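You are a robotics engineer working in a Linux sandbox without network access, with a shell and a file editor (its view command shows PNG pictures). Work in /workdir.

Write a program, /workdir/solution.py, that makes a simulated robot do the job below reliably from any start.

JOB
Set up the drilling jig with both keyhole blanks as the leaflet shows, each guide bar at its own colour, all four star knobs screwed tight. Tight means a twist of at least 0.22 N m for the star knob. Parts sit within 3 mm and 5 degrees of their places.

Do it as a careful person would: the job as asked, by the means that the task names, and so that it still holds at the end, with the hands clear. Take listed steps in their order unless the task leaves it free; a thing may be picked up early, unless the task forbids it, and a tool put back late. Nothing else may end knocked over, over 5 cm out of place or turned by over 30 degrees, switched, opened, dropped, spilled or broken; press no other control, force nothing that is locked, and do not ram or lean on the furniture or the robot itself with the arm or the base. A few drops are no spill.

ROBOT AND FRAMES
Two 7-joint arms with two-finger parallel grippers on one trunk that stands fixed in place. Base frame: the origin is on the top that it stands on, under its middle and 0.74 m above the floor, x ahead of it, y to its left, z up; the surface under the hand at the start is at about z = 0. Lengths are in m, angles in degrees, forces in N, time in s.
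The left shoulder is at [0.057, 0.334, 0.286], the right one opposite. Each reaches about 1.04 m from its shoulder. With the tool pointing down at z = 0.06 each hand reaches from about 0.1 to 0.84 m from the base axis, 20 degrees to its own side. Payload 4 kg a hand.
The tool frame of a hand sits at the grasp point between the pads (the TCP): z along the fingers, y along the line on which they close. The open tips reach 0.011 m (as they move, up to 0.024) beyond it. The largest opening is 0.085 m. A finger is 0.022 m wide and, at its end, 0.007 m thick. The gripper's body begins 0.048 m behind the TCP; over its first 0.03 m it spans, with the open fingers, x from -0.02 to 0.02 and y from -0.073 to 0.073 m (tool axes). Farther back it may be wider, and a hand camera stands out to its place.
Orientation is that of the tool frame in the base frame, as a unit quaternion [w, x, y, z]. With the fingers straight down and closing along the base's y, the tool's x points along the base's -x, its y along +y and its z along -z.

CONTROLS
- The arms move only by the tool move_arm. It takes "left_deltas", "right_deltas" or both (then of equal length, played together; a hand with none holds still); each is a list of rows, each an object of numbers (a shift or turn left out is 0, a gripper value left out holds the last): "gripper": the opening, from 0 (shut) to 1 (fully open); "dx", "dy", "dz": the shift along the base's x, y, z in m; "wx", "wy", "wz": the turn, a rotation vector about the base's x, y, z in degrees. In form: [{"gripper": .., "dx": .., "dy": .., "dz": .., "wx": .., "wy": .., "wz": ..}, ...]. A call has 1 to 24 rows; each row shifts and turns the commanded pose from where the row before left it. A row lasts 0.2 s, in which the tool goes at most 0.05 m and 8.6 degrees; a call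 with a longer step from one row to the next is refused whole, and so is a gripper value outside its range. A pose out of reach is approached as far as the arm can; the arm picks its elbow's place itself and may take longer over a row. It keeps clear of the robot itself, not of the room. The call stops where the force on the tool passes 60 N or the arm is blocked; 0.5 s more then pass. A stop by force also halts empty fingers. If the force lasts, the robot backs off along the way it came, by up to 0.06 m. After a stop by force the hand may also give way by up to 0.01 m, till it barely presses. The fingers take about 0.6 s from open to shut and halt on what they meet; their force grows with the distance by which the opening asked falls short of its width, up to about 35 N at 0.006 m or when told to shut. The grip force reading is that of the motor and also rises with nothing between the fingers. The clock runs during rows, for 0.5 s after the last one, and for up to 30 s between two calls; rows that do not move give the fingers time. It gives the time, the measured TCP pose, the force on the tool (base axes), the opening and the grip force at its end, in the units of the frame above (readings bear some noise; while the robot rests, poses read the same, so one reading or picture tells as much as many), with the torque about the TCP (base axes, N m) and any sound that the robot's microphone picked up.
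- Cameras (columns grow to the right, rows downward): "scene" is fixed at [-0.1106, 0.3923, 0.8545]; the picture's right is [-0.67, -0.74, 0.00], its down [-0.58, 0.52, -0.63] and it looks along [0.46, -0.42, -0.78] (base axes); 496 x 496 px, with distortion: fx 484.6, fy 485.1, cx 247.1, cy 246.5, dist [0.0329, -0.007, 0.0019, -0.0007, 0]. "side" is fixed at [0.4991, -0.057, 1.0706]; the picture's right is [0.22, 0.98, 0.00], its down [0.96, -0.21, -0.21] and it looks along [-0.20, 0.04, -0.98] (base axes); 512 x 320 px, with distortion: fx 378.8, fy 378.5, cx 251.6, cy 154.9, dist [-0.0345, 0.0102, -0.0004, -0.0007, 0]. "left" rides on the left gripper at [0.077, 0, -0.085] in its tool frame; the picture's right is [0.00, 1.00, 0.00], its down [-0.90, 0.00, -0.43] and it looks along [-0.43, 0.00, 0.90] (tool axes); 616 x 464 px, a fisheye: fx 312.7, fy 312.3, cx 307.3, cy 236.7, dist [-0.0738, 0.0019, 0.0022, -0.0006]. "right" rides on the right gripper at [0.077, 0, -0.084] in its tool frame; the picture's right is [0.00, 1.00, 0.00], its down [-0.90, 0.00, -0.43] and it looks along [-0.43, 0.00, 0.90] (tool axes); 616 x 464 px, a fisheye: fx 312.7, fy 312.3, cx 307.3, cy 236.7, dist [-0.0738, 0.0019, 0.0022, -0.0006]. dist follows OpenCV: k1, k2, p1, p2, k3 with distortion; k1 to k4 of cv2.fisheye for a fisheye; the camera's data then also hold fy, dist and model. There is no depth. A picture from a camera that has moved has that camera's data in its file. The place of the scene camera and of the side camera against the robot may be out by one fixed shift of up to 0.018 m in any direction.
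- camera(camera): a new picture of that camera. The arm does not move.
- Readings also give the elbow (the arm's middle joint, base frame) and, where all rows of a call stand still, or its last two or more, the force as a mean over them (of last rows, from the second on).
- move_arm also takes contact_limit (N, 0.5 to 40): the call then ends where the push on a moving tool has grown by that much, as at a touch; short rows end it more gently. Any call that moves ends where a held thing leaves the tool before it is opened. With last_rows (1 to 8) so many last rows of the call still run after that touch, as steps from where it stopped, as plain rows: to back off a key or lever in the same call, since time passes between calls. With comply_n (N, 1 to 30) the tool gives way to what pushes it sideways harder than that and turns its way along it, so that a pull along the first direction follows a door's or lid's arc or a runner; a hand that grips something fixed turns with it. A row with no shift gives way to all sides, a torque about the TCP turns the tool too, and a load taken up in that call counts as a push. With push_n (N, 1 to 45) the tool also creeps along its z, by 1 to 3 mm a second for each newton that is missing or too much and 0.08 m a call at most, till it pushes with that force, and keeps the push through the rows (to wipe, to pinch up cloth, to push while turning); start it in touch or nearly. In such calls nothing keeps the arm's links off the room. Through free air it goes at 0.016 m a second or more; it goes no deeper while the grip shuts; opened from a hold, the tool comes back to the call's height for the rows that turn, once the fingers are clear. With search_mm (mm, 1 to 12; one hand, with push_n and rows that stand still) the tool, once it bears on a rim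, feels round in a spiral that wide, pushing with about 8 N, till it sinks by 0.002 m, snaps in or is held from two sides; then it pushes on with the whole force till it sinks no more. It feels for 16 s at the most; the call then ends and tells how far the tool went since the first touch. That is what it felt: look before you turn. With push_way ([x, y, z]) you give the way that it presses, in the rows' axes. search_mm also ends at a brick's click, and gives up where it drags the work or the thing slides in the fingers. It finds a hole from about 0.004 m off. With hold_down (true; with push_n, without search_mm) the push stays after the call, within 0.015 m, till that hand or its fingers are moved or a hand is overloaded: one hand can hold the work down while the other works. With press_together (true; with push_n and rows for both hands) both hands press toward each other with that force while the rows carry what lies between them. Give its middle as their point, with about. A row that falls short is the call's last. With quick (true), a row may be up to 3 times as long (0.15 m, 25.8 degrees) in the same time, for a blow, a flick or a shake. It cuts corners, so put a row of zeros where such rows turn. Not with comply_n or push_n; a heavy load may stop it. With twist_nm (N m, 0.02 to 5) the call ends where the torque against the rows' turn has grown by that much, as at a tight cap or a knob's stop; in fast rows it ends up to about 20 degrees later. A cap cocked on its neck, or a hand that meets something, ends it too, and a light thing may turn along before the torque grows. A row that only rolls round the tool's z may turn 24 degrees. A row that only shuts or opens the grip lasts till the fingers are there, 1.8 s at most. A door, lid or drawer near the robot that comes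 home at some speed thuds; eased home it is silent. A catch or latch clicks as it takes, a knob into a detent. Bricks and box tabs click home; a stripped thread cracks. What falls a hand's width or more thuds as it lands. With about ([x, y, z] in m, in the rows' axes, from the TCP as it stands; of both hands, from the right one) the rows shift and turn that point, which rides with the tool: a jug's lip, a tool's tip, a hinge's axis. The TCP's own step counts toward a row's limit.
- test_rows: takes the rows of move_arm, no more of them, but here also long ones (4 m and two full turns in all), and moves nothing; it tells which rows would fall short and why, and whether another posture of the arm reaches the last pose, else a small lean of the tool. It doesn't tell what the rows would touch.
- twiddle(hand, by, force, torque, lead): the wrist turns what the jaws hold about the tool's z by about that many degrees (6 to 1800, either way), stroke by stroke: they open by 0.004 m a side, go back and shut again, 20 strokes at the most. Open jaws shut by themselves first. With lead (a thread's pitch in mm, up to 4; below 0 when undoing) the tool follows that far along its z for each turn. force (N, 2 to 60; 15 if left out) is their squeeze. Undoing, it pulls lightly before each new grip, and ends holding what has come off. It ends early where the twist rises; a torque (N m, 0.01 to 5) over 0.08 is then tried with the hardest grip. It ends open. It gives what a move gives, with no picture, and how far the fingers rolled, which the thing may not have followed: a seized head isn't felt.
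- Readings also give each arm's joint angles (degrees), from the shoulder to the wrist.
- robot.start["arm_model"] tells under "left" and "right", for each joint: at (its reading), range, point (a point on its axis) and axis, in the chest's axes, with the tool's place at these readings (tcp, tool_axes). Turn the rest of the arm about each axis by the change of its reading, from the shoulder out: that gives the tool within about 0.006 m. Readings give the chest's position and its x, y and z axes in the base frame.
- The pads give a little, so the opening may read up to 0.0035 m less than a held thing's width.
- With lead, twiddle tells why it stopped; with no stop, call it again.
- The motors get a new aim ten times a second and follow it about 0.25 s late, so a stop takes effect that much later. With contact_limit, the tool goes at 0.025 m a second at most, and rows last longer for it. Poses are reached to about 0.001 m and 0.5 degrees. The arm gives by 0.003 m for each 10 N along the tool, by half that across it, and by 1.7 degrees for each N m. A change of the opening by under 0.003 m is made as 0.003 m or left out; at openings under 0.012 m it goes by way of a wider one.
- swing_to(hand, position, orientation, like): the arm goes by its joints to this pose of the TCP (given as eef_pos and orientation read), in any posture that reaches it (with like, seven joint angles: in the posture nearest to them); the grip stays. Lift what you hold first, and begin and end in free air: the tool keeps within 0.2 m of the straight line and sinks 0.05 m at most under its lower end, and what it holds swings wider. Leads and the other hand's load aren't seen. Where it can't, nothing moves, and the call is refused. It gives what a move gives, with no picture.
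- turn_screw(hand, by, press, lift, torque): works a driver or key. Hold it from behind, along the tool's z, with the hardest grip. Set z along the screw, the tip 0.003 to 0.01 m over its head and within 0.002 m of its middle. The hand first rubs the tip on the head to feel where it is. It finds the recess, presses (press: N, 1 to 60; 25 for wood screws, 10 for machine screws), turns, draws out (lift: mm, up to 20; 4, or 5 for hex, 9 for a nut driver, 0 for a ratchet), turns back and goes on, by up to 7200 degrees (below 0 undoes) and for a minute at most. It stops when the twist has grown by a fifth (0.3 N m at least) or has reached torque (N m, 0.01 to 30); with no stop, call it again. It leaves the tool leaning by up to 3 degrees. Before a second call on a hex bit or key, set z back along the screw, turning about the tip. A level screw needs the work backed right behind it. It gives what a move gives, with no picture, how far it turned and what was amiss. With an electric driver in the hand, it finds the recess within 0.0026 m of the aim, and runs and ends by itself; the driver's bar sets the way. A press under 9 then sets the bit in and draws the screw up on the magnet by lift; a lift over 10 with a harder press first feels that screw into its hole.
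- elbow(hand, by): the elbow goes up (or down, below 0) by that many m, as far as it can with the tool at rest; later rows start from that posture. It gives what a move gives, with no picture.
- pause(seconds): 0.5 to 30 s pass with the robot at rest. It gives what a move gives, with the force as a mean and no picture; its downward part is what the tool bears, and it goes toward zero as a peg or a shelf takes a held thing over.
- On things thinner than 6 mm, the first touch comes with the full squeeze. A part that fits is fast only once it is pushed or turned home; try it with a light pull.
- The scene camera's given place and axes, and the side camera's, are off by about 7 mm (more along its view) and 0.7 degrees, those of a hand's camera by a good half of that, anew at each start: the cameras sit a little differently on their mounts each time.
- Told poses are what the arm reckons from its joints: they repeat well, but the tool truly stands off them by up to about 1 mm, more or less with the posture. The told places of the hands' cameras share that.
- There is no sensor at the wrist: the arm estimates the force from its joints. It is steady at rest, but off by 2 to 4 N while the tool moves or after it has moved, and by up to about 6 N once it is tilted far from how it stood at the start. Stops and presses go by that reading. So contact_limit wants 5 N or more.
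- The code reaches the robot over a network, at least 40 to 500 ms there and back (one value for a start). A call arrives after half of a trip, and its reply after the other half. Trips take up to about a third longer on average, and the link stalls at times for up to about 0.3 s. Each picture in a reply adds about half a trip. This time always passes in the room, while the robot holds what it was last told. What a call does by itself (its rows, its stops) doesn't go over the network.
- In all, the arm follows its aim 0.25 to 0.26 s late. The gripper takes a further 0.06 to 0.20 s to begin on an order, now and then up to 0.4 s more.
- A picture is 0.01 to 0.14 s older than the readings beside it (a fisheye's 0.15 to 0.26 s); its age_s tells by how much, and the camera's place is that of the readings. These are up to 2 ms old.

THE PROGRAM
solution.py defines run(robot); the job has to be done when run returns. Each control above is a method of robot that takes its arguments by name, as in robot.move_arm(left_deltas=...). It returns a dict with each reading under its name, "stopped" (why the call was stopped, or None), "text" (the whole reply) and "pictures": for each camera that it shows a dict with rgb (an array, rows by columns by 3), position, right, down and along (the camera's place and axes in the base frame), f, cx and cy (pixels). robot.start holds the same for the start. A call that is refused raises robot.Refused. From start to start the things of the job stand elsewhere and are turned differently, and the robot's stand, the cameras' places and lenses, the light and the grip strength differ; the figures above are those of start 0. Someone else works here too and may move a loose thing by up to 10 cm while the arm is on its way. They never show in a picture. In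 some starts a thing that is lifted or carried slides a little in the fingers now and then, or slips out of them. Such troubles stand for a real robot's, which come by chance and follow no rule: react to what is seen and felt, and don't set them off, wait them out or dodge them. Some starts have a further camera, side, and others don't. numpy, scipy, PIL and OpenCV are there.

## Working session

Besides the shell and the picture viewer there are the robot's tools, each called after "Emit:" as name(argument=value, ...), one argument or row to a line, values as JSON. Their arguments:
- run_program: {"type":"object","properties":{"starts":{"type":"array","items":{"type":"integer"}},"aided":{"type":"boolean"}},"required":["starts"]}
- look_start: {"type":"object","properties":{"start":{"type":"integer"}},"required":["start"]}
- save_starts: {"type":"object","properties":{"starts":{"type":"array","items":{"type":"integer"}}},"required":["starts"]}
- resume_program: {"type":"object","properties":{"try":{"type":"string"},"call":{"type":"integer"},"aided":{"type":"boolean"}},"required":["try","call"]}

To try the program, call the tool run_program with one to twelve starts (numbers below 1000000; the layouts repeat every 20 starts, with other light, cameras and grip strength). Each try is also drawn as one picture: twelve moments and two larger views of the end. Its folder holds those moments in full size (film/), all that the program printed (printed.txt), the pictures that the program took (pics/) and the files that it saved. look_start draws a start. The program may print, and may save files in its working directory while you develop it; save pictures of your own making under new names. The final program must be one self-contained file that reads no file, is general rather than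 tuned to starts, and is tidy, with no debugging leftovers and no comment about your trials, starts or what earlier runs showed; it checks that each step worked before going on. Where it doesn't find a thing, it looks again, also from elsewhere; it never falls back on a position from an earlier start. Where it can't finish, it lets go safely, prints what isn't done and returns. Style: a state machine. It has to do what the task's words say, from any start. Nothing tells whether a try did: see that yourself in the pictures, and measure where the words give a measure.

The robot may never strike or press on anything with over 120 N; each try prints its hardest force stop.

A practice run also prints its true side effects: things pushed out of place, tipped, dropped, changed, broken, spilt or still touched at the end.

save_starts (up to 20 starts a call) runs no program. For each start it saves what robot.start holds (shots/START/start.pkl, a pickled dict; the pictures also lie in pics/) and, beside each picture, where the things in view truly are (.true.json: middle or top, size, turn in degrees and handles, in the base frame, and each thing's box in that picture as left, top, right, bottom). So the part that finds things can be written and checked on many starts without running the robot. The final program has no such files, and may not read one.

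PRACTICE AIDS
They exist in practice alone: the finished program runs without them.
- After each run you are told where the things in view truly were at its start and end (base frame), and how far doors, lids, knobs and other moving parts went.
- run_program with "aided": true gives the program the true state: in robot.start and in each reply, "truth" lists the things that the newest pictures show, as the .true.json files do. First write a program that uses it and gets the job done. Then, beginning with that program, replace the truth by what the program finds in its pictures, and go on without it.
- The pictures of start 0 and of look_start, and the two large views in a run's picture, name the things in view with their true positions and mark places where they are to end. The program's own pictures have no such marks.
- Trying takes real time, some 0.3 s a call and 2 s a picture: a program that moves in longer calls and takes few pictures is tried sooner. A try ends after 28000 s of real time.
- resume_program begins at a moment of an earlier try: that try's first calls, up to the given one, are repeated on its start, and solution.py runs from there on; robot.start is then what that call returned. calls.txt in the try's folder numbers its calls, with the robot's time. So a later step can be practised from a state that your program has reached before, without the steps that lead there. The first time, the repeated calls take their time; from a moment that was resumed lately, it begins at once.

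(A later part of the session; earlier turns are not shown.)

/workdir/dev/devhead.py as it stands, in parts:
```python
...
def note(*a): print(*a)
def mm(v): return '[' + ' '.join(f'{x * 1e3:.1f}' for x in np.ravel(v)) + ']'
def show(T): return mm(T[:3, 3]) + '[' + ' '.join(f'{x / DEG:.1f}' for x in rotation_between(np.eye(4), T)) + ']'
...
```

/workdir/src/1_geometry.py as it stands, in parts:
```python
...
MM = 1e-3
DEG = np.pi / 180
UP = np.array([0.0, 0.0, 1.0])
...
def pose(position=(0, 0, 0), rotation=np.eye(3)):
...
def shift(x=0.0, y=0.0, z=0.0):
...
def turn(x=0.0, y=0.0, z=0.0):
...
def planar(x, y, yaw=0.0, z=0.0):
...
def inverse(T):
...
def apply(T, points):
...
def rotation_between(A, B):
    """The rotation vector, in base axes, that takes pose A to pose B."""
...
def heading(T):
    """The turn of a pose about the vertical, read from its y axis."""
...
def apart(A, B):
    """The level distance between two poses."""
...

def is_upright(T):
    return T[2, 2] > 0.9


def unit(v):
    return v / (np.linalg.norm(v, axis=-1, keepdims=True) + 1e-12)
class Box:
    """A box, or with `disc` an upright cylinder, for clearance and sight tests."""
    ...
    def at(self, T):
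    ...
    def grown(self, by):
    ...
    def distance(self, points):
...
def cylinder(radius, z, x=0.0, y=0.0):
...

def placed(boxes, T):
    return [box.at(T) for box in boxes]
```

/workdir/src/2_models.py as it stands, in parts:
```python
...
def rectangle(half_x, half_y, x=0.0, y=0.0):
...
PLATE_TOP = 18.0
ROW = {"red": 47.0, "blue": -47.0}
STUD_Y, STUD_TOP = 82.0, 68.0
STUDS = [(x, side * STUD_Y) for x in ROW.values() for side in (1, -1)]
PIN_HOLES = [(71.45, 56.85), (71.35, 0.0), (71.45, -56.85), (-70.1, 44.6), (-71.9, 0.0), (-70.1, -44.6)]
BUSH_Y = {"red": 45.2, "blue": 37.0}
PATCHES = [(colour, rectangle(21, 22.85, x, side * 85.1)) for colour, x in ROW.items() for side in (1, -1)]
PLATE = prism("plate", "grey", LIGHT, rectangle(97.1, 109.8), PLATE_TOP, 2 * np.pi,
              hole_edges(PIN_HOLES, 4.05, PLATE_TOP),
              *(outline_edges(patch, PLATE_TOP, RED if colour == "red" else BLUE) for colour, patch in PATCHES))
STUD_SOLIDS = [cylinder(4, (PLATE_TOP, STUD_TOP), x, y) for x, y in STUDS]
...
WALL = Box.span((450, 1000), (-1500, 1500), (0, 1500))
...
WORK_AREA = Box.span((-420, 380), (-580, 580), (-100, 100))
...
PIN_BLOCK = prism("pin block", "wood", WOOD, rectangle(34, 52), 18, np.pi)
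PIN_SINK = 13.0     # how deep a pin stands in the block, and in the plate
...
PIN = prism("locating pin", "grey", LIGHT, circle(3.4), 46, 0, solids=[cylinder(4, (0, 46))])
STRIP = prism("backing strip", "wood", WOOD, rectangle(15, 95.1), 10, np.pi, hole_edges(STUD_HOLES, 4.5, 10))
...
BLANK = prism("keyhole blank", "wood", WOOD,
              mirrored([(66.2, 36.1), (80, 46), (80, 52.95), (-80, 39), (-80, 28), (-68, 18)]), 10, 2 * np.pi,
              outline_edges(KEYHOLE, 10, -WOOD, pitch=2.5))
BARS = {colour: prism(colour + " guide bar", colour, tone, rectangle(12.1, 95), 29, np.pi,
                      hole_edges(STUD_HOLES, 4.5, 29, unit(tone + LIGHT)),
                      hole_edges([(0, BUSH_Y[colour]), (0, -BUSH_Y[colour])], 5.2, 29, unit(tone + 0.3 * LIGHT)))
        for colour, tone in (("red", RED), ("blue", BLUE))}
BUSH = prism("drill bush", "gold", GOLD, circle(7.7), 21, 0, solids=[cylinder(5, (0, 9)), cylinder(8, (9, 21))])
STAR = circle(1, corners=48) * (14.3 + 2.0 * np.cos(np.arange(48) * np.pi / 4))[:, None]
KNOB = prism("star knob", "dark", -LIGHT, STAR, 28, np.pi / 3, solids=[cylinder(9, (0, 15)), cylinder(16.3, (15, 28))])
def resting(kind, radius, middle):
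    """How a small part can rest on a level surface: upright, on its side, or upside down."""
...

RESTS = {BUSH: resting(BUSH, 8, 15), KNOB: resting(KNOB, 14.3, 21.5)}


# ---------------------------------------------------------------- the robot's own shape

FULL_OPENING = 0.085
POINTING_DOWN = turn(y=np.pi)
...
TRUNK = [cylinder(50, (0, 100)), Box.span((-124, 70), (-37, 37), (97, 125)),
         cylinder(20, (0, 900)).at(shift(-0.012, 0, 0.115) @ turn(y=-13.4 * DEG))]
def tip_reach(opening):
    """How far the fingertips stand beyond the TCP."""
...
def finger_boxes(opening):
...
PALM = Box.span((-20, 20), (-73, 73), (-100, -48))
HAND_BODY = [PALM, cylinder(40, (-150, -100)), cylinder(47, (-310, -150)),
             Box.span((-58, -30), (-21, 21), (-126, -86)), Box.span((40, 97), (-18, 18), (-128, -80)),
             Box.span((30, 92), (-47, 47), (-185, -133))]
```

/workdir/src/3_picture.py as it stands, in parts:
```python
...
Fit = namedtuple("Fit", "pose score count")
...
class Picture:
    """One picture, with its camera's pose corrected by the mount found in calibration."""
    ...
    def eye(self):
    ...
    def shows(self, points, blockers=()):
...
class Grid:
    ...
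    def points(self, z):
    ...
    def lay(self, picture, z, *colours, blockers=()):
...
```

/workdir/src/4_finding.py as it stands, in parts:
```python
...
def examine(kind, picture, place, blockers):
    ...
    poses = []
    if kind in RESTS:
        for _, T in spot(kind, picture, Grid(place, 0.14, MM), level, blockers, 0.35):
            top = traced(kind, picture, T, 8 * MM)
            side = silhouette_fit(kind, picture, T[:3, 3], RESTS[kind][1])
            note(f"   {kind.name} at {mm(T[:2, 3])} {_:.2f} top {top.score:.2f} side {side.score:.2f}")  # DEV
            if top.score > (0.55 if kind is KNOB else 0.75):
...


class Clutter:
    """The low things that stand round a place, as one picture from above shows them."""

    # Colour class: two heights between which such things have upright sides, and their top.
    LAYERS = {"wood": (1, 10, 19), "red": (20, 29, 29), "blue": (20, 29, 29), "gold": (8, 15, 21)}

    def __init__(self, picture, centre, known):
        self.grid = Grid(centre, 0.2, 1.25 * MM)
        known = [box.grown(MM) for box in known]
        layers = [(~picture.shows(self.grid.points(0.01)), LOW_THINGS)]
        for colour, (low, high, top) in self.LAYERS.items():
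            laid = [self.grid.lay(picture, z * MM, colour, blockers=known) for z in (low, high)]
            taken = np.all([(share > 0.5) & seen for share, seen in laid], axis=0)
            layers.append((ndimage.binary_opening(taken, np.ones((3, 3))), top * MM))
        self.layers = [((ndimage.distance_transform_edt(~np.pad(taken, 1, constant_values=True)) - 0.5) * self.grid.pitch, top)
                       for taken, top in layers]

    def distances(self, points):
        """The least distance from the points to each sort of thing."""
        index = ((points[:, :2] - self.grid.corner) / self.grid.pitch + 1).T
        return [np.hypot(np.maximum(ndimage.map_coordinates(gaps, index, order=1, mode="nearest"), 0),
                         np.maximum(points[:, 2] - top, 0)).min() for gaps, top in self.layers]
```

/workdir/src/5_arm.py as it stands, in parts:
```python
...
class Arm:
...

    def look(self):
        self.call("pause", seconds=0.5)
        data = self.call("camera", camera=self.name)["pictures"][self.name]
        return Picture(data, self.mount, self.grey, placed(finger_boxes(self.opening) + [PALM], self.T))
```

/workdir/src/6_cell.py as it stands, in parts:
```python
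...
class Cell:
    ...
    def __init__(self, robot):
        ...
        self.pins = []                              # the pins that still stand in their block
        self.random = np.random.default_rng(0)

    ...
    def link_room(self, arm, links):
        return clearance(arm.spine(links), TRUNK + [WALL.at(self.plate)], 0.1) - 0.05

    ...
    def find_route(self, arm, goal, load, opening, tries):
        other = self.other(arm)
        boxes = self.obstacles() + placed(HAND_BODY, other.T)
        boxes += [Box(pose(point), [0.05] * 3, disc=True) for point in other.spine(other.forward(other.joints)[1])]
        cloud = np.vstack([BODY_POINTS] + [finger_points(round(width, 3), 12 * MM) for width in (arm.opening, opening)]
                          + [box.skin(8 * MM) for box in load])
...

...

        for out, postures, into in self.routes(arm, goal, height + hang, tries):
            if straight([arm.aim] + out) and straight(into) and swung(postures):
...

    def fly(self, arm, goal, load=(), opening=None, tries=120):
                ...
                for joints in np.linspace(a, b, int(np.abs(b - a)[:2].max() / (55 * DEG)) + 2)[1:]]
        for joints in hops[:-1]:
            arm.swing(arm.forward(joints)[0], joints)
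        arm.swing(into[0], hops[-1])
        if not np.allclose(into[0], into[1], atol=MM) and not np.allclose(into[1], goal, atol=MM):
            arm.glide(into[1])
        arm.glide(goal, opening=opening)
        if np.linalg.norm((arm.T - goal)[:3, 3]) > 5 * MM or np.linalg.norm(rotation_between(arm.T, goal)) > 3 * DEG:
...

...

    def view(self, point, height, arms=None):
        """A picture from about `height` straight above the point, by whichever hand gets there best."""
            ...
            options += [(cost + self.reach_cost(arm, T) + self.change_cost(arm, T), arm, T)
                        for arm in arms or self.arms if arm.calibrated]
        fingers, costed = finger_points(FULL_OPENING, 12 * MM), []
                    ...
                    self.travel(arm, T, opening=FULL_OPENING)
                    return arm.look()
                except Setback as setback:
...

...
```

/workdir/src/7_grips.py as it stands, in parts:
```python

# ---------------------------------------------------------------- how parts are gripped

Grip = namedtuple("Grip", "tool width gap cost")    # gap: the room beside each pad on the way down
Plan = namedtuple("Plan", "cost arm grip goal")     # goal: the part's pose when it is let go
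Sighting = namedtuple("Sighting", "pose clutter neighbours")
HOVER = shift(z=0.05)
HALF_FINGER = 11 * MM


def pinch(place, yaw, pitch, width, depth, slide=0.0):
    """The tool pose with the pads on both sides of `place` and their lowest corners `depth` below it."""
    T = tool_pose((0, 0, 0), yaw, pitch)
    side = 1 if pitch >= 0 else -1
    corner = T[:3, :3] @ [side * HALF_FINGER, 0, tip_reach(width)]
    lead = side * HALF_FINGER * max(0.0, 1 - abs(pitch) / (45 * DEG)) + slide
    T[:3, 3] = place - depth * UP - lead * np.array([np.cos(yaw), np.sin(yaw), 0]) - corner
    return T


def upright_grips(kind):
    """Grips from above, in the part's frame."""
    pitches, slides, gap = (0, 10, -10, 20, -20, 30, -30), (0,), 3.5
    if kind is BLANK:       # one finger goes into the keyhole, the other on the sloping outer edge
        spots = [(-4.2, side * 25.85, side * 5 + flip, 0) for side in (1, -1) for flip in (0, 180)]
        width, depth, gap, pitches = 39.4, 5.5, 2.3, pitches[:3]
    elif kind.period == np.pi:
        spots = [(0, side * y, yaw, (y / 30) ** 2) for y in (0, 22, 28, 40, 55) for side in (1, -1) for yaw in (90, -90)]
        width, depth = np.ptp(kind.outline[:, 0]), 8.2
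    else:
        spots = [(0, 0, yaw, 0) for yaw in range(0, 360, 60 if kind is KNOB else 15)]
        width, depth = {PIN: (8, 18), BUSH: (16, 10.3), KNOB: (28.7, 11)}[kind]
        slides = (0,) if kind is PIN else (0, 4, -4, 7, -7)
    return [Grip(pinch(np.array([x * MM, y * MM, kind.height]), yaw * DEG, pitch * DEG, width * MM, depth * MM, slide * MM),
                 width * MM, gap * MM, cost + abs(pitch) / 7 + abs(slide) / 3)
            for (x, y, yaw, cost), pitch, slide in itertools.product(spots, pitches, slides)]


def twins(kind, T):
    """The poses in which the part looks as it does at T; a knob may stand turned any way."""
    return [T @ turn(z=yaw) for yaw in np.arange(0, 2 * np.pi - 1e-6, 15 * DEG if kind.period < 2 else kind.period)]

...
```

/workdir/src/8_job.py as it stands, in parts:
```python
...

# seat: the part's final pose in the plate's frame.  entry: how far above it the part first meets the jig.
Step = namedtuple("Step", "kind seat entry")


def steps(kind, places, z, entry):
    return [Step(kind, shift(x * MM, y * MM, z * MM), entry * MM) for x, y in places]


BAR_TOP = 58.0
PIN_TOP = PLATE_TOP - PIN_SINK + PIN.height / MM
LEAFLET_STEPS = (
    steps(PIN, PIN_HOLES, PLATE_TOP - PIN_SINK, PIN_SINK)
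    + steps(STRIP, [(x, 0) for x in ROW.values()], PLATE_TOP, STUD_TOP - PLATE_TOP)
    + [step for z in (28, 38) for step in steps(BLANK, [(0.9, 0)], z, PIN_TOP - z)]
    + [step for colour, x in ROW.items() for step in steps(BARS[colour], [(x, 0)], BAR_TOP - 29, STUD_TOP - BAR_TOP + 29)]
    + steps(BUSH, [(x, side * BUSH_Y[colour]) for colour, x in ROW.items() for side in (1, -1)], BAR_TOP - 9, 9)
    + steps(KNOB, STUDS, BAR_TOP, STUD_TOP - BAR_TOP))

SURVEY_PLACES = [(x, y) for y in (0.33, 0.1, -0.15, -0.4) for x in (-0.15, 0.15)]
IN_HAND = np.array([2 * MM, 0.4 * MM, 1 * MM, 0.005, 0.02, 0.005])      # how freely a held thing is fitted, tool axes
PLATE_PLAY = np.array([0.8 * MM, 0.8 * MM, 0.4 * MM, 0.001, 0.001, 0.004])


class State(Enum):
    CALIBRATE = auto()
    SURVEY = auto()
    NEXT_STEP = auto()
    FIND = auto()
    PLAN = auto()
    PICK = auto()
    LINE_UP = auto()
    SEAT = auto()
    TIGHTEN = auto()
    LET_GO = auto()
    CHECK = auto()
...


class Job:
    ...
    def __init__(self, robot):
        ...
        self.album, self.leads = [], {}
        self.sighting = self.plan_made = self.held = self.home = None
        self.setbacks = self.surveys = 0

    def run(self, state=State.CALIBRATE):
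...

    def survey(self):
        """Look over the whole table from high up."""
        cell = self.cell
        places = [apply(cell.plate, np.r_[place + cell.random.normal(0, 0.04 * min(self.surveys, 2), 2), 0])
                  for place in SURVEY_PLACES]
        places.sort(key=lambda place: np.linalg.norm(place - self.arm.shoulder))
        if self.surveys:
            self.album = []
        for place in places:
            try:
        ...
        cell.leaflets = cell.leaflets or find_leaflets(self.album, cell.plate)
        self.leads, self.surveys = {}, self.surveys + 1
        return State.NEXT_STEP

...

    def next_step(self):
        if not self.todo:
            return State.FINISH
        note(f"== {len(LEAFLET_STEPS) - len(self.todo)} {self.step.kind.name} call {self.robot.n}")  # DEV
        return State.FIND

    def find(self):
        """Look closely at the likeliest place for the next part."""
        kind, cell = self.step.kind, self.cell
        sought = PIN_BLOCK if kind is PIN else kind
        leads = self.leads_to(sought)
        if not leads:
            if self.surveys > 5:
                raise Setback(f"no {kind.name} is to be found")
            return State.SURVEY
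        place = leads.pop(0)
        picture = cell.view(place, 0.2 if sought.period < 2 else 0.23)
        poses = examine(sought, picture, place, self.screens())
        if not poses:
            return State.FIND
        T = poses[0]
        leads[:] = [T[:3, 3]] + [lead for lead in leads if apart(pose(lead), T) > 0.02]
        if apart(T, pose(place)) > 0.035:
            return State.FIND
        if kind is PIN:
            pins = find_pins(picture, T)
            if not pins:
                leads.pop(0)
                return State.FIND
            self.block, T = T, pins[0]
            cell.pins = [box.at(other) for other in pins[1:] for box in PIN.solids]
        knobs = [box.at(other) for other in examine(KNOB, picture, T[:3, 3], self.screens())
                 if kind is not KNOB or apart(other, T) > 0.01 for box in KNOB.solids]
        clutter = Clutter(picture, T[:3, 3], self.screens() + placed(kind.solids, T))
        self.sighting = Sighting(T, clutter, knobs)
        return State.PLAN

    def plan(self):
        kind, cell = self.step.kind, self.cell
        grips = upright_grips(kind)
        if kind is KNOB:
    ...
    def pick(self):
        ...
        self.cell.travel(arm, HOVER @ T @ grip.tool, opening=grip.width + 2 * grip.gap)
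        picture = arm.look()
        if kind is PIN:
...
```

```bash
cd /workdir && cp -r src /tmp/src_v1 && python3 - <<'E'
def sub(f,*pairs):
    s=open(f).read()
    for a,b in zip(pairs[::2],pairs[1::2]):
        assert s.count(a)==1,(f,a,s.count(a)); s=s.replace(a,b)
    open(f,'w').write(s)
sub('src/1_geometry.py','''def placed(boxes, T):''','''def rod(a, b, radius):
    along = unit(b - a)
    across = unit(np.cross(along, UP + 1e-3))
    axes = np.c_[across, np.cross(along, across), along]
    return Box(pose((a + b) / 2, axes), (radius, radius, np.linalg.norm(b - a) / 2 + radius), disc=True)


def placed(boxes, T):''')
sub('src/2_models.py',
'PIN_HOLES = [(71.45, 56.85), (71.35, 0.0), (71.45, -56.85), (-70.1, 44.6), (-71.9, 0.0), (-70.1, -44.6)]',
'PIN_HOLES = [(71.8, 56.85), (71.8, 0.0), (71.8, -56.85), (-70.0, 44.6), (-71.9, 0.0), (-70.0, -44.6)]',
'rectangle(97.1, 109.8), PLATE_TOP','rectangle(97.8, 109.9, x=1.0), PLATE_TOP',
'solids=[cylinder(5, (0, 9)), cylinder(8, (9, 21))]','solids=[cylinder(5, (0, 9.5)), cylinder(8, (9.5, 21))]',
'RESTS = {BUSH: resting(BUSH, 8, 15), KNOB: resting(KNOB, 14.3, 21.5)}',
'RESTS = {PIN: resting(PIN, 4, 36), BUSH: resting(BUSH, 8, 15.3), KNOB: resting(KNOB, 15, 21.5)}\nUPRIGHT, LYING, UPSIDE_DOWN = range(3)')
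sub('src/1_geometry.py','''def is_upright(T):
    return T[2, 2] > 0.9


''','')
sub('src/2_models.py','''

# ---------------------------------------------------------------- the robot's own shape''','''

def attitude(T):
    return UPRIGHT if T[2, 2] > 0.7 else LYING if T[2, 2] > -0.7 else UPSIDE_DOWN


# ---------------------------------------------------------------- the robot's own shape''')

s=open('src/4_finding.py').read()
s=s[:s.index('class Clutter')]+'''class Clutter:
    """Low things on the table: for each sort, where on a grid they stand and how high they are."""

    def __init__(self, grid, sorts):
        self.grid = grid
        self.sorts = [((ndimage.distance_transform_edt(~np.pad(taken, 1, constant_values=True)) - 0.5) * grid.pitch, top)
                      for taken, top in sorts]

    def distances(self, points):
        """The least distance from the points to each sort of thing."""
        index = ((points[:, :2] - self.grid.corner) / self.grid.pitch + 1).T
        return [np.hypot(np.maximum(ndimage.map_coordinates(gaps, index, order=1, mode="nearest"), 0),
                         np.maximum(points[:, 2] - top, 0)).min() for gaps, top in self.sorts]


# Colour class: two heights between which such things have upright sides, and their top.
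CLUTTER_HEIGHTS = {"wood": (1, 10, 19), "red": (20, 29, 29), "blue": (20, 29, 29), "gold": (8, 15, 21)}


def clutter_round(picture, centre, known):
    """The coloured things round a place, other than those in the `known` boxes, and what the picture doesn't show."""
    grid, known = Grid(centre, 0.2, 1.25 * MM), [box.grown(MM) for box in known]
    sorts = [(~picture.shows(grid.points(0.01)), LOW_THINGS)]
    for colour, (low, high, top) in CLUTTER_HEIGHTS.items():
        laid = [grid.lay(picture, z * MM, colour, blockers=known) for z in (low, high)]
        taken = np.all([(share > 0.5) & seen for share, seen in laid], axis=0)
        sorts.append((ndimage.binary_opening(taken, np.ones((3, 3))), top * MM))
    return Clutter(grid, sorts)


def not_bare(picture, known):
    """All that a picture doesn't show to be bare mat."""
    grid = Grid(picture.eye, 0.3, 2.5 * MM)
    mat, seen = grid.lay(picture, 0.0, "mat", blockers=known)
    return Clutter(grid, [(ndimage.binary_opening(mat < 0.5, np.ones((2, 2))) | ~seen, LOW_THINGS)])
'''
s=s.replace('''    if kind in RESTS:
        for _, T in spot''','''    if kind in (BUSH, KNOB):
        for _, T in spot''').replace("RESTS[kind][1])","RESTS[kind][LYING])")
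s=s.replace('''            note(f"   {kind.name} at {mm(T[:2, 3])} {_:.2f} top {top.score:.2f} side {side.score:.2f}")  # DEV''','''            if np.linalg.norm(T[:2, 3] - place[:2]) < 0.02: note(f"   {kind.name} at {mm(T[:2, 3])} {_:.2f} top {top.score:.2f} side {side.score:.2f}")  # DEV''')
open('src/4_finding.py','w').write(s)

sub('src/5_arm.py','''    def look(self):
        self.call("pause", seconds=0.5)
        data = self.call("camera", camera=self.name)["pictures"][self.name]
        return Picture(data, self.mount, self.grey, placed(finger_boxes(self.opening) + [PALM], self.T))
''','''    def press(self, force, **options):
        """Push straight down until the hand sinks no further."""
        self.follow([self.aim] * (2 if options else 10), push_n=force, push_way=[0, 0, -1], **options)

    def lower(self, z, limit):
        """Go straight down to height z; gives whether something was met before that."""
        return bool(self.move(shift(z=min(z - self.aim[2, 3], -MM)) @ self.aim, 4 * MM, contact_limit=limit))

    def solids(self):
        elbow, wrist = self.forward(self.joints)[1]
        return [rod(self.shoulder, elbow, 0.05), rod(elbow, wrist, 0.05)] + placed(HAND_BODY, self.T)
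''')
sub('src/6_cell.py',
'''clearance(arm.spine(links), TRUNK + [WALL.at(self.plate)], 0.1)''','''clearance(arm.spine(links), TRUNK + [WALL.at(self.plate)] + self.leaflets, 0.1)''',
'''        other = self.other(arm)
        boxes = self.obstacles() + placed(HAND_BODY, other.T)
        boxes += [Box(pose(point), [0.05] * 3, disc=True) for point in other.spine(other.forward(other.joints)[1])]
''','''        boxes = self.obstacles() + self.other(arm).solids()
''',
'''        for out, postures, into in self.routes(arm, goal, height + hang, tries):''','''        near = apart(arm.aim, goal) < 0.03 and np.linalg.norm(rotation_between(arm.aim, goal)) < 20 * DEG
        if near and min(arm.aim[2, 3], goal[2, 3]) - hang > LOW_THINGS + 0.01 and straight([arm.aim, goal]):
            return [], [], [goal]
        for out, postures, into in self.routes(arm, goal, height + hang, tries):''',
'''        for joints in hops[:-1]:
            arm.swing(arm.forward(joints)[0], joints)
        arm.swing(into[0], hops[-1])
        if not np.allclose(into[0], into[1], atol=MM) and not np.allclose(into[1], goal, atol=MM):
            arm.glide(into[1])
''','''        for joints in hops:
            arm.swing(into[0] if joints is hops[-1] else arm.forward(joints)[0], joints)
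        for A, B in zip(into, into[1:-1]):
            if not np.allclose(A, B, atol=MM) and not np.allclose(B, goal, atol=MM):
                arm.glide(B)
''',
'''    def view(self, point, height, arms=None):''','''    def look(self):
        """A picture by the working hand, once it is at rest."""
        arm = self.arm
        arm.call("pause", seconds=0.5)
        data = arm.call("camera", camera=arm.name)["pictures"][arm.name]
        in_the_way = placed(finger_boxes(arm.opening) + [PALM], arm.T) + self.other(arm).solids()[:2]
        return Picture(data, arm.mount, arm.grey, in_the_way)

    def view(self, point, height):''',
'for arm in arms or self.arms if arm.calibrated]','for arm in self.arms if arm.calibrated]',
'return arm.look()','return self.look()','picture = arm.look()','picture = self.look()')

open('src/7_grips.py','w').write('''

# ---------------------------------------------------------------- how parts are gripped

Grip = namedtuple("Grip", "tool width gap cost")            # tool: in the part's frame; gap: the room beside each pad
Plan = namedtuple("Plan", "cost arm grip source goal")      # source, goal: the part's pose when taken and when let go
Sighting = namedtuple("Sighting", "pose clutter neighbours")
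HOVER = shift(z=0.05)
HALF_FINGER = 11 * MM
SMALL_GRIPS = {PIN: (8, 18), BUSH: (16, 10), KNOB: (30, 9.5)}       # width, and how far down the fingers go
FIRST_TURN = 150 * DEG      # a knob is turned this far before the fingers first let go of it


def pinch(place, yaw, pitch, width, depth, slide=0.0):
    """The tool pose with the pads on both sides of `place` and their lowest corners `depth` below it."""
    T = tool_pose((0, 0, 0), yaw, pitch)
    side = 1 if pitch >= 0 else -1
    corner = T[:3, :3] @ [side * HALF_FINGER, 0, tip_reach(width)]
    lead = side * HALF_FINGER * max(0.0, 1 - abs(pitch) / (45 * DEG)) + slide
    T[:3, 3] = place - depth * UP - lead * np.array([np.cos(yaw), np.sin(yaw), 0]) - corner
    return T


def upright_grips(kind):
    """Grips from above."""
    pitches, slides, gap = (0, 10, -10, 20, -20, 30, -30), (0,), 3.5
    if kind is BLANK:       # one finger goes into the keyhole, the other on the sloping outer edge
        spots = [(-4.2, side * 25.85, side * 5 + flip, 0) for side in (1, -1) for flip in (0, 180)]
        width, depth, gap, pitches = 39.4, 5.5, 2.3, pitches[:3]
    elif kind in SMALL_GRIPS:
        spots, (width, depth) = [(0, 0, 0, 0)], SMALL_GRIPS[kind]
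        slides = (0,) if kind is PIN else (0, 4, -4, 7, -7)
    else:
        spots = [(0, side * y, yaw, (y / 30) ** 2) for y in (0, 22, 28, 40, 55) for side in (1, -1) for yaw in (90, -90)]
        width, depth = np.ptp(kind.outline[:, 0]), 8.0
    return [Grip(pinch(np.array([x * MM, y * MM, kind.height]), yaw * DEG, pitch * DEG, width * MM, depth * MM, slide * MM),
                 width * MM, gap * MM, cost + abs(pitch) / 7 + abs(slide) / 3)
            for (x, y, yaw, cost), pitch, slide in itertools.product(spots, pitches, slides)]


def toppled_grips(kind, how):
    """Grips on a small part that isn't upright; the leaning ones let the hand give it a quarter turn."""
    rest, width = RESTS[kind][how], SMALL_GRIPS[kind][0] * MM
    place = apply(rest, apply(inverse(RESTS[kind][LYING]), [0, 0, 0]) * [0, 0, 1])
    if kind is KNOB and how == LYING:       # on its side it stands on two lobes and is gripped on two others
        width = 32.6 * MM
    grips = []
    for yaw, pitch, slide in itertools.product((0, 180), (0, 15, -15, 30, 35, -30, -45, -55, -60), range(-6, 7, 2)):
        T = pinch(place, yaw * DEG, pitch * DEG, width, min(place[2] - 1.2 * MM, 9 * MM), slide * MM)
        across, _, along = apply(inverse(T), place)
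        bite = min(tip_reach(width) - along, HALF_FINGER - abs(across))
        if bite > 1.5 * MM:
            grips.append(Grip(inverse(rest) @ T, width, 4 * MM, abs(pitch) / 20 + penalty(bite, 6 * MM, 0)))
    return grips


def twins(kind, T, period):
    """The poses in which the part looks as it does at T, when it may be turned by `period` about its axis."""
    ends = [T, T @ RESTS[PIN][UPSIDE_DOWN]] if kind is PIN else [T]
    return [end @ turn(z=yaw) for end in ends for yaw in np.arange(0, 2 * np.pi - 1e-6, period or 15 * DEG)]


def holds_on(kind, T):
    """The ways to take the part at T, as (its pose, a grip)."""
    how = attitude(T)
    if kind not in RESTS:
        return [(T, grip) for grip in upright_grips(kind)]
    sources = [twin for twin in twins(kind, T, 2 * np.pi if how == LYING else kind.period) if attitude(twin) == how]
    return list(itertools.product(sources, upright_grips(kind) if how == UPRIGHT else toppled_grips(kind, how)))


def stance_cost(cell, arm, T, opening, boxes, clutter):
    """How cramped the hand is when it grips or lets go at T."""
    cost = (cell.reach_cost(arm, T) + cell.reach_cost(arm, HOVER @ T)) / 2 if T[2, 2] < -0.3 else IMPOSSIBLE
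    if cost > IMPOSSIBLE / 2:
        return cost + IMPOSSIBLE
    fingers, body = apply(T, finger_points(round(opening, 4), 3 * MM)), apply(T, BODY_POINTS)
    gaps = distances(fingers, boxes, 0.01) + (clutter.distances(fingers) if clutter else [])
    room = min(clutter.distances(body) + [body[:, 2].min()]) if clutter else body[:, 2].min() - LOW_THINGS
    return (cost + sum(penalty(gap, 7 * MM, 0.5 * MM) for gap in gaps) + penalty(fingers[:, 2].min(), 2 * MM, MM)
            + penalty(room, 15 * MM, 4 * MM) + cell.body_cost(T, boxes) + cell.body_cost(HOVER @ T, boxes))


def best_plan(cell, sighting, holds, goals, clutter=None, screwing=False):
    """The cheapest arm, hold and goal, or None; `clutter` is what stands round the goals."""
    boxes, known = cell.obstacles(), {}
    best = Plan(IMPOSSIBLE, None, None, None, None)

    def setting_cost(arm, grip, goal, roll):
        T = goal @ grip.tool
        key = (arm.name, *np.round(T[:3].ravel(), 3))
        if key not in known:
            known[key] = stance_cost(cell, arm, T, grip.width + 5 * MM, boxes, clutter), arm.posture(T).joints[6]
        cost, new_roll = known[key]
        return cost + 0.15 * abs(new_roll - roll) + screwing * 2 * abs(new_roll - arm.sense * FIRST_TURN / 2)

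    picks = [(grip.cost + cell.change_cost(arm, source @ grip.tool), arm, source, grip)
             for arm in cell.arms if arm.calibrated for source, grip in holds]
    for cost, arm, source, grip in sorted(picks, key=lambda pick: pick[0]):
        if cost >= best.cost:
            break
        T = source @ grip.tool
        cost += stance_cost(cell, arm, T, grip.width + 2 * grip.gap, boxes + sighting.neighbours, sighting.clutter)
        cost += 4 * sum(np.allclose(T, failed, atol=0.1) and apart(T, failed) < 5 * MM for failed in cell.failed_grips)
        if cost < best.cost:
            roll = arm.posture(T).joints[6]
            for goal in goals:
                total = cost + setting_cost(arm, grip, goal, roll)
                if total < best.cost:
                    best = Plan(total, arm, grip, source, goal)
    return best if best.arm else None


def seating_plan(cell, kind, sighting, seat):
    """A plan that takes the part straight to its seat, or None."""
    holds = holds_on(kind, sighting.pose)
    if kind is KNOB:        # it must be turned about the tool's own axis
        holds = [(source, grip) for source, grip in holds if attitude(source) == UPRIGHT and grip.cost == 0]
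    return best_plan(cell, sighting, holds, twins(kind, seat, 0 if kind is KNOB else kind.period), screwing=kind is KNOB)


def relay_plan(cell, kind, sighting, seat, floor):
    """A plan that sets the part down on free table, more nearly upright if need be, from where it can go to its seat."""
    area, radius = WORK_AREA.at(cell.plate), np.linalg.norm(kind.outline, axis=1).max() * MM
    ranked = []
    for place in floor.grid.points(0.0)[::10, ::10].reshape(-1, 1, 3):
        room = floor.distances(place)[0] - radius
        if room > 0.03 and area.distance(place)[0] < -0.05:
            hand = tool_pose(place[0] + 0.04 * UP, 0)
            slack = min(arm.posture(hand).slack for arm in cell.arms)
            ranked.append((-30 * min(room, 0.08) - 10 * min(slack, 0.05) + 5 * apart(hand, seat), pose(place[0])))
    spots = []
    for _, T in sorted(ranked, key=lambda spot: spot[0]):
        if len(spots) < 5 and all(apart(T, other) > 0.05 for other in spots):
            spots.append(T)
    spots = [T for T in spots if any(seating_plan(cell, kind, Sighting(T @ turn(z=yaw), floor, []), seat)
                                     for yaw in (0, np.pi / 2))]
    how = attitude(sighting.pose)
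    for rest in RESTS[kind][max(how - 1, 0):how + 1] if kind in RESTS else [np.eye(4)]:
        for T in spots:
            goals = [T @ turn(z=yaw) @ rest for yaw in np.arange(0, 360, 20) * DEG]
            plan = best_plan(cell, sighting, holds_on(kind, sighting.pose), goals, floor)
            if plan:
                return plan
    return None
''')
sub('src/6_cell.py','''        self.random =''','''        self.failed_grips = []                      # tool poses at which taking a part didn't work
        self.random =''')

s=open('src/8_job.py').read()
a=s.index('    def next_step')
head=s[:a]
head=head[:head.index('# seat:')]+'''# seat: the part's final pose in the plate's frame.  entry: how far above it the part first meets the jig.
# caught: below this height it is guided and needs no more searching.
Step = namedtuple("Step", "kind seat entry caught")


def steps(kind, places, z, entry, caught):
    return [Step(kind, shift(x * MM, y * MM, z * MM), entry * MM, caught * MM) for x, y in places]


LAYER, BAR_TOP, BUSH_SINK = 9.7, 57.0, 9.5
PIN_TOP = PLATE_TOP - PIN_SINK + PIN.height / MM
LEAFLET_STEPS = (
    steps(PIN, PIN_HOLES, PLATE_TOP - PIN_SINK, PIN_SINK, 8)
    + steps(STRIP, [(x, 0) for x in ROW.values()], PLATE_TOP, STUD_TOP - PLATE_TOP, 3)
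    + [step for z in PLATE_TOP + LAYER * np.array([1, 2]) for step in steps(BLANK, [(1.0, 0)], z, PIN_TOP - z, 2)]
    + [step for colour, x in ROW.items() for step in steps(BARS[colour], [(x, 0)], BAR_TOP - 29, STUD_TOP - BAR_TOP + 29, 3)]
    + steps(BUSH, [(x, side * BUSH_Y[colour]) for colour, x in ROW.items() for side in (1, -1)],
            BAR_TOP - BUSH_SINK, BUSH_SINK, 6)
    + steps(KNOB, STUDS, BAR_TOP, STUD_TOP - BAR_TOP, 9))

SURVEY_PLACES = [(x, y) for y in (0.33, 0.1, -0.15, -0.4) for x in (-0.15, 0.15)]
IN_HAND = np.array([2 * MM, 0.4 * MM, 1 * MM, 0.005, 0.02, 0.005])      # how freely a held thing is fitted, tool axes
PLATE_PLAY = np.array([0.8 * MM, 0.8 * MM, 0.4 * MM, 0.001, 0.001, 0.004])
PUSH_FIT = 35.0         # N, for pins and bushes
THREAD_PITCH = 1.25     # mm
TIGHT = 0.45            # N m, twice what the job asks for
MOST_SETBACKS = 10      # for one part


'''+head[head.index('class State'):]
head=head.replace('''    PICK = auto()
''','''    MAKE_ROOM = auto()
    PICK = auto()
''').replace('''    TIGHTEN = auto()
''','''    SCREW = auto()
    SET_DOWN = auto()
''').replace('''        self.sighting = self.plan_made = self.held = self.home = None
        self.setbacks = self.surveys = 0
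''','''        self.sighting = self.plan_made = self.block = None
        self.held = None        # the pose of the part in the tool's frame
        self.home = None        # the tool's pose with that part seated
        self.relaying = False   # the part is on its way to the table, not to the jig
        self.setbacks = self.surveys = 0
''').replace('''        places = [apply(cell.plate, np.r_[place + cell.random.normal(0, 0.04 * min(self.surveys, 2), 2), 0])
                  for place in SURVEY_PLACES]
        places.sort(key=lambda place: np.linalg.norm(place - self.arm.shoulder))
''','').replace('for place in places:','for place in self.lookouts(self.arm.shoulder):').replace('''    def survey(self):''','''    def lookouts(self, near):
        """Places from above which the table can be seen, the nearest first; they differ in each survey."""
        places = [np.r_[place + self.cell.random.normal(0, 0.04 * min(self.surveys, 2), 2), 0] for place in SURVEY_PLACES]
        return sorted(apply(self.cell.plate, places), key=lambda place: np.linalg.norm(place - near))

    def survey(self):''').replace('''        self.leads, self.surveys = {}, self.surveys + 1
        return State.NEXT_STEP''','''        self.leads, self.surveys = {}, self.surveys + 1
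        return State.FIND if self.surveys > 1 else State.NEXT_STEP''')
open('src/8_job.py','w').write(head+'''    def next_step(self):
        self.setbacks, self.cell.failed_grips = 0, []
        if not self.todo:
            return State.FINISH
        note(f"== {len(LEAFLET_STEPS) - len(self.todo)} {self.step.kind.name} call {self.robot.n}")  # DEV
        return State.FIND

    def find(self):
        """Look closely at the likeliest place for the next part."""
        kind, cell = self.step.kind, self.cell
        sought = PIN_BLOCK if kind is PIN else kind
        leads = self.leads_to(sought)
        if not leads:
            self.setbacks += 3
            if self.setbacks > MOST_SETBACKS:
                raise Setback(f"no {kind.name} is to be found")
            return State.SURVEY
        place = leads.pop(0)
        picture = cell.view(place, 0.2 if sought.period < 2 else 0.23)
        poses = examine(sought, picture, place, self.screens())
        if not poses:
            return State.FIND
        T = poses[0]
        middle = apply(T, [0, 0, sought.height / 2])
        leads[:] = [middle] + [lead for lead in leads if apart(pose(lead), T) > 0.02]
        if apart(pose(middle), pose(place)) > 0.035:
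            return State.FIND
        if kind is PIN:
            pins = find_pins(picture, T)
            if not pins:
                leads.pop(0)
                return State.FIND
            self.block, T = T, pins[0]
            cell.pins = [box.at(other) for other in pins[1:] for box in PIN.solids]
        knobs = [box.at(other) for other in examine(KNOB, picture, middle, self.screens())
                 if kind is not KNOB or apart(other, T) > 0.01 for box in KNOB.solids]
        self.sighting = Sighting(T, clutter_round(picture, middle, self.screens() + placed(kind.solids, T)), knobs)
        return State.PLAN

    def plan(self):
        self.plan_made = seating_plan(self.cell, self.step.kind, self.sighting, self.cell.plate @ self.step.seat)
        self.relaying = self.plan_made is None
        return State.MAKE_ROOM if self.relaying else State.PICK

    def make_room(self):
        """No hand can take the part straight to its seat: find free table on which to put it for a better grip."""
        kind, seat = self.step.kind, self.cell.plate @ self.step.seat
        self.setbacks += 1
        for place in self.lookouts(apply(self.cell.plate, [0, -0.2, 0]))[:4]:
            floor = not_bare(self.cell.view(place, 0.38), self.screens())
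            self.plan_made = relay_plan(self.cell, kind, self.sighting, seat, floor)
            if self.plan_made:
                return State.PICK
        raise Setback(f"no hand can take the {kind.name} from where it is")

    def pick(self):
        """Measure the part again from just above, go down round it, shut the fingers and lift it."""
        kind, cell, (_, arm, grip, T, _) = self.step.kind, self.cell, self.plan_made
        p = self.plan_made; note(f"   plan {arm.name} cost {p.cost:.1f} grip {show(grip.tool @ POINTING_DOWN)}" + f" relay to {show(p.goal)}" * self.relaying)  # DEV
        cell.failed_grips.append(T @ grip.tool)
        cell.travel(arm, HOVER @ T @ grip.tool, opening=grip.width + 2 * grip.gap)
        picture = cell.look()
        if attitude(T) != UPRIGHT:
            rest = RESTS[kind][attitude(T)]
            fit = silhouette_fit(kind, picture, (T @ inverse(rest))[:3, 3], rest)
        elif kind is PIN:
            fit = measure(PIN_BLOCK, picture, self.block, 3 * MM, cell.pins + placed(PIN.solids, T))
            fit = Fit(fit.pose @ inverse(self.block) @ T, fit.score, fit.count)
        else:
            fit = measure(kind, picture, T, 4 * MM, self.screens())
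        note(f"   again {show(inverse(T) @ fit.pose)} {fit.score:.2f} {fit.count}")  # DEV
        spin = rotation_between(T, fit.pose)[2]
        if fit.score < 0.5 or apart(fit.pose, T) > 4 * MM or abs(spin) > 15 * DEG:
            raise Setback(f"the {kind.name} isn't where it was")
        T = pose(np.r_[fit.pose[:2, 3], T[2, 3]], (turn(z=spin) @ T)[:3, :3])
        arm.glide(shift(z=0.035) @ T @ grip.tool)
        if arm.move(T @ grip.tool, 5 * MM, contact_limit=7) and (arm.T - T @ grip.tool)[2, 3] > 1.5 * MM:
            raise Setback("the fingers met something")
        tool = arm.T
        arm.grip(0.0)
        note(f"   gripped {arm.opening * 1e3:.1f} off {show(inverse(T @ grip.tool) @ tool)}")  # DEV
        if not self.holding():
            raise Setback(f"the fingers didn't close on the {kind.name}")
        slip = inverse(tool) @ T @ grip.tool        # the pads put right all but what lies in their plane
        self.held = shift(slip[0, 3], 0, slip[2, 3]) @ turn(y=rotation_between(np.eye(4), slip)[1]) @ inverse(grip.tool)
        self.plan_made = self.plan_made._replace(source=T)
        if kind is not PIN:
            self.leads[kind].pop(0)
        arm.glide(shift(z=0.03) @ arm.aim, 8 * MM)
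        return State.SET_DOWN if self.relaying else State.LINE_UP

    def holding(self):
        return -4.5 * MM < self.arm.opening - self.plan_made.grip.width < 2.5 * MM

    def load(self):
        return placed(self.step.kind.solids, self.held)

    def line_up(self):
        """Carry the part over its seat, and measure it and the plate in one picture."""
        (kind, _, entry, _), arm, cell = self.step, self.arm, self.cell
        seat = inverse(cell.plate) @ self.plan_made.goal
        cell.travel(arm, shift(z=entry + 0.015) @ arm.plate @ seat @ inverse(self.held), self.load())
        picture, T = cell.look(), arm.T @ self.held
        plate = picture.fit(PLATE.edges, arm.plate, PLATE_PLAY, (4, 3, 2), placed(cell.jig[1:], arm.plate) + placed(kind.solids, T))
        part = picture.fit(kind.edges, T, IN_HAND, (6, 4, 2), frame=arm.T)
        note(f"   at seat {mm((plate.pose @ seat - arm.plate @ seat)[:3, 3])} {plate.score:.2f} {plate.count}; held {show(inverse(arm.T) @ part.pose @ inverse(self.held))} {part.score:.2f} {part.count} open {arm.opening * 1e3:.1f} call {self.robot.n}")  # DEV
        if kind.period > 2 and part.score > 0.5:
            self.held = inverse(arm.T) @ part.pose
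        seen = plate.pose if plate.score > 0.8 else arm.plate
        self.home = planar(*seen[:2, 3], heading(seen)) @ seat @ inverse(self.held)
        return State.SEAT

    def height(self):
        return self.arm.T[2, 3] - self.home[2, 3]

    def seat(self):
        """Lower the part; wherever it is held up, feel round for the way on."""
        (kind, _, entry, caught), arm = self.step, self.arm
        arm.glide(shift(z=entry + 4 * MM) @ self.home)
        for searches in range(4):
            arm.lower(self.home[2, 3] - 3 * MM, 8)
            note(f"   down {show(arm.T @ inverse(self.home)).split(']')[1]}] {mm((arm.T - self.home)[:3, 3])} F {arm.force}")  # DEV
            if self.height() < caught or not self.holding() or searches == 3:
                break
            arm.press(12, search_mm=4)
            note(f"   searched {show(arm.T @ inverse(self.home)).split(']')[1]}] {mm((arm.T - self.home)[:3, 3])} F {arm.force}")  # DEV
        if self.height() >= caught or not self.holding():
            raise Setback(f"the {kind.name} doesn't go home")
        if kind in (PIN, BUSH):
            arm.press(PUSH_FIT)
            note(f"   pressed {mm((arm.T - self.home)[:3, 3])} F {arm.force}")  # DEV
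        return State.SCREW if kind is KNOB else State.LET_GO

    def screw(self):
        """Start the thread, try it with a light pull, then screw the knob down."""
        arm = self.arm
        arm.follow([arm.aim @ turn(z=angle) for angle in np.linspace(0, FIRST_TURN, 11)[1:]], push_n=6)
        start = arm.aim
        note(f"   turned {mm((arm.T - self.home)[:3, 3])} q7 {arm.joints[6] / DEG:.0f}")  # DEV
        pulled = arm.move(shift(z=4 * MM) @ start, MM, contact_limit=12)
        note(f"   pulled {mm((arm.T - self.home)[:3, 3])} {bool(pulled)}")  # DEV
        if not pulled:
            raise Setback("the thread hasn't caught")
        self.held = None
        for _ in range(6):
            reply = arm.call("twiddle", hand=arm.name, by=1800, force=25, torque=TIGHT, lead=THREAD_PITCH)
            arm.forget_aim()
            note(f"   twiddle {mm((arm.T - self.home)[:3, 3])} {reply['fingers rolled']} {reply['stopped']}")  # DEV
            if reply["stopped"]:
                break
        if "torque asked for" not in str(reply["stopped"]):
            raise Setback(f"the knob isn't tight: {reply['stopped']}")
        return State.LET_GO

    def set_down(self):
        arm, T = self.arm, self.plan_made.goal @ inverse(self.held)
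        self.cell.travel(arm, shift(z=0.035) @ T, self.load())
        arm.lower(T[2, 3] - 8 * MM, 6)
        note(f"   set down {mm((arm.T - T)[:3, 3])}")  # DEV
        if self.step.kind is not PIN:
            self.leads_to(self.step.kind).insert(0, self.plan_made.goal[:3, 3])
        return State.LET_GO

    def let_go(self):
        arm = self.arm
        arm.grip(max(arm.opening, self.plan_made.grip.width + 5 * MM))
        self.held = None
        arm.glide(shift(z=0.035 if self.step.kind in RESTS else 0.05) @ arm.aim, 0.01)
        return State.FIND if self.relaying else State.CHECK

    def check(self):
        """Small parts are felt for, large ones looked at."""
        (kind, seat, *_), cell = self.step, self.cell
        if kind in RESTS:
            seated = abs(self.feel_top()) < 2.5 * MM
        else:
            seated = self.shows_seated(cell.look()) or self.shows_seated(cell.view(apply(cell.plate, seat[:3, 3]), 0.24))
        if not seated:
            raise Setback(f"the {kind.name} isn't in its place")
        cell.jig, cell.pins = cell.jig + placed(kind.solids, seat), cell.pins if kind is PIN else []
        self.todo.pop(0)
        return State.NEXT_STEP

    def shows_seated(self, picture):
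        kind, T = self.step.kind, self.arm.plate @ self.step.seat
        fit = measure(kind, picture, T, 3 * MM, placed(STUD_SOLIDS, self.arm.plate))
        note(f"   check {show(inverse(T) @ fit.pose)} {fit.score:.2f} {fit.count}")  # DEV
        return fit.score > 0.5 and np.linalg.norm((fit.pose - T)[:3, 3]) < 3.5 * MM

    def feel_top(self):
        """Put the shut fingertips on the part; gives how far its top is above where it should be."""
        (kind, seat, *_), arm = self.step, self.arm
        top, axes = apply(arm.plate @ seat, kind.height * UP), arm.aim[:3, :3]
        lean = -np.sign(axes[2, 0]) if abs(axes[2, 0]) > 0.08 else 0.0
        T = pose(top - axes @ [lean * HALF_FINGER, 0, tip_reach(0.0)], axes)
        arm.glide(pose(np.r_[T[:2, 3], arm.aim[2, 3]], axes), opening=0.0)
        met = arm.lower(T[2, 3] - 4 * MM, 6)
        if met and kind is not KNOB and arm.T[2, 3] > T[2, 3] + 1.2 * MM:
            arm.press(PUSH_FIT)
        above = arm.T[2, 3] - T[2, 3]
        note(f"   felt {above * 1e3:.1f} {met}")  # DEV
        arm.glide(shift(z=0.02) @ arm.aim)
        return above

    # ------------------------------------------------------------ trouble and the end

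    def recover(self):
        """Get the hand clear, then go on from what it holds, or look for the part again."""
        arm, self.setbacks = self.arm, self.setbacks + 1
        note(f"   recover call {self.robot.n} at {show(arm.T @ POINTING_DOWN)} open {arm.opening * 1e3:.1f}")  # DEV
        if self.setbacks > MOST_SETBACKS or arm is None:
            return State.FINISH
        arm.forget_aim()
        lost = self.held is not None and not self.holding()
        if lost:
            print(f"the {self.step.kind.name} has left the fingers")
            place, self.held = (arm.T @ self.held)[:3, 3], None
            if self.step.kind is not PIN:
                self.leads_to(self.step.kind).insert(0, place * [1, 1, 0])
        if self.held is None and self.plan_made and arm.opening < self.plan_made.grip.width + 5 * MM:
            arm.grip(max(arm.opening + 5 * MM, self.plan_made.grip.width + 5 * MM))
        if arm.T[2, 3] < 0.14:
            arm.move(HOVER @ arm.aim, 0.01, contact_limit=30)
        if lost: self.cell.look(); self.cell.view(place, 0.25)  # DEV
        if not self.surveys:
            return State.CALIBRATE
        if self.held is None:
            return State.FIND
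        if self.relaying or self.setbacks % 3 == 0:
            self.relaying, self.plan_made = True, self.plan_made._replace(goal=self.plan_made.source)
            return State.SET_DOWN
        return State.LINE_UP

    def finish(self):
        if self.todo:
            print("Not done:", ", ".join(step.kind.name for step in self.todo))
        for arm in self.cell.arms:
            self.cell.park(arm)
        return State.STOPPED


def run(robot):
    Job(robot).run()
''')
E
cat > /tmp/t.py <<'E'
import sys; sys.path.insert(0,'dev')
from lib import *
class R:
    Refused=Exception
    def __init__(s,i): s.start=start(i)
c=Cell(R(5))
for a in c.arms:
    T=tool_pose((0.36,0.0,0.1),0.3)
    print(a.name,a.sense,(a.posture(T@turn(z=0.1)).joints[6]-a.posture(T).joints[6]))
E
python3 /tmp/t.py; python3 build.py
```

```text
left 1.0 0.09999999999999964
right -1.0 -0.09999999999999964
```

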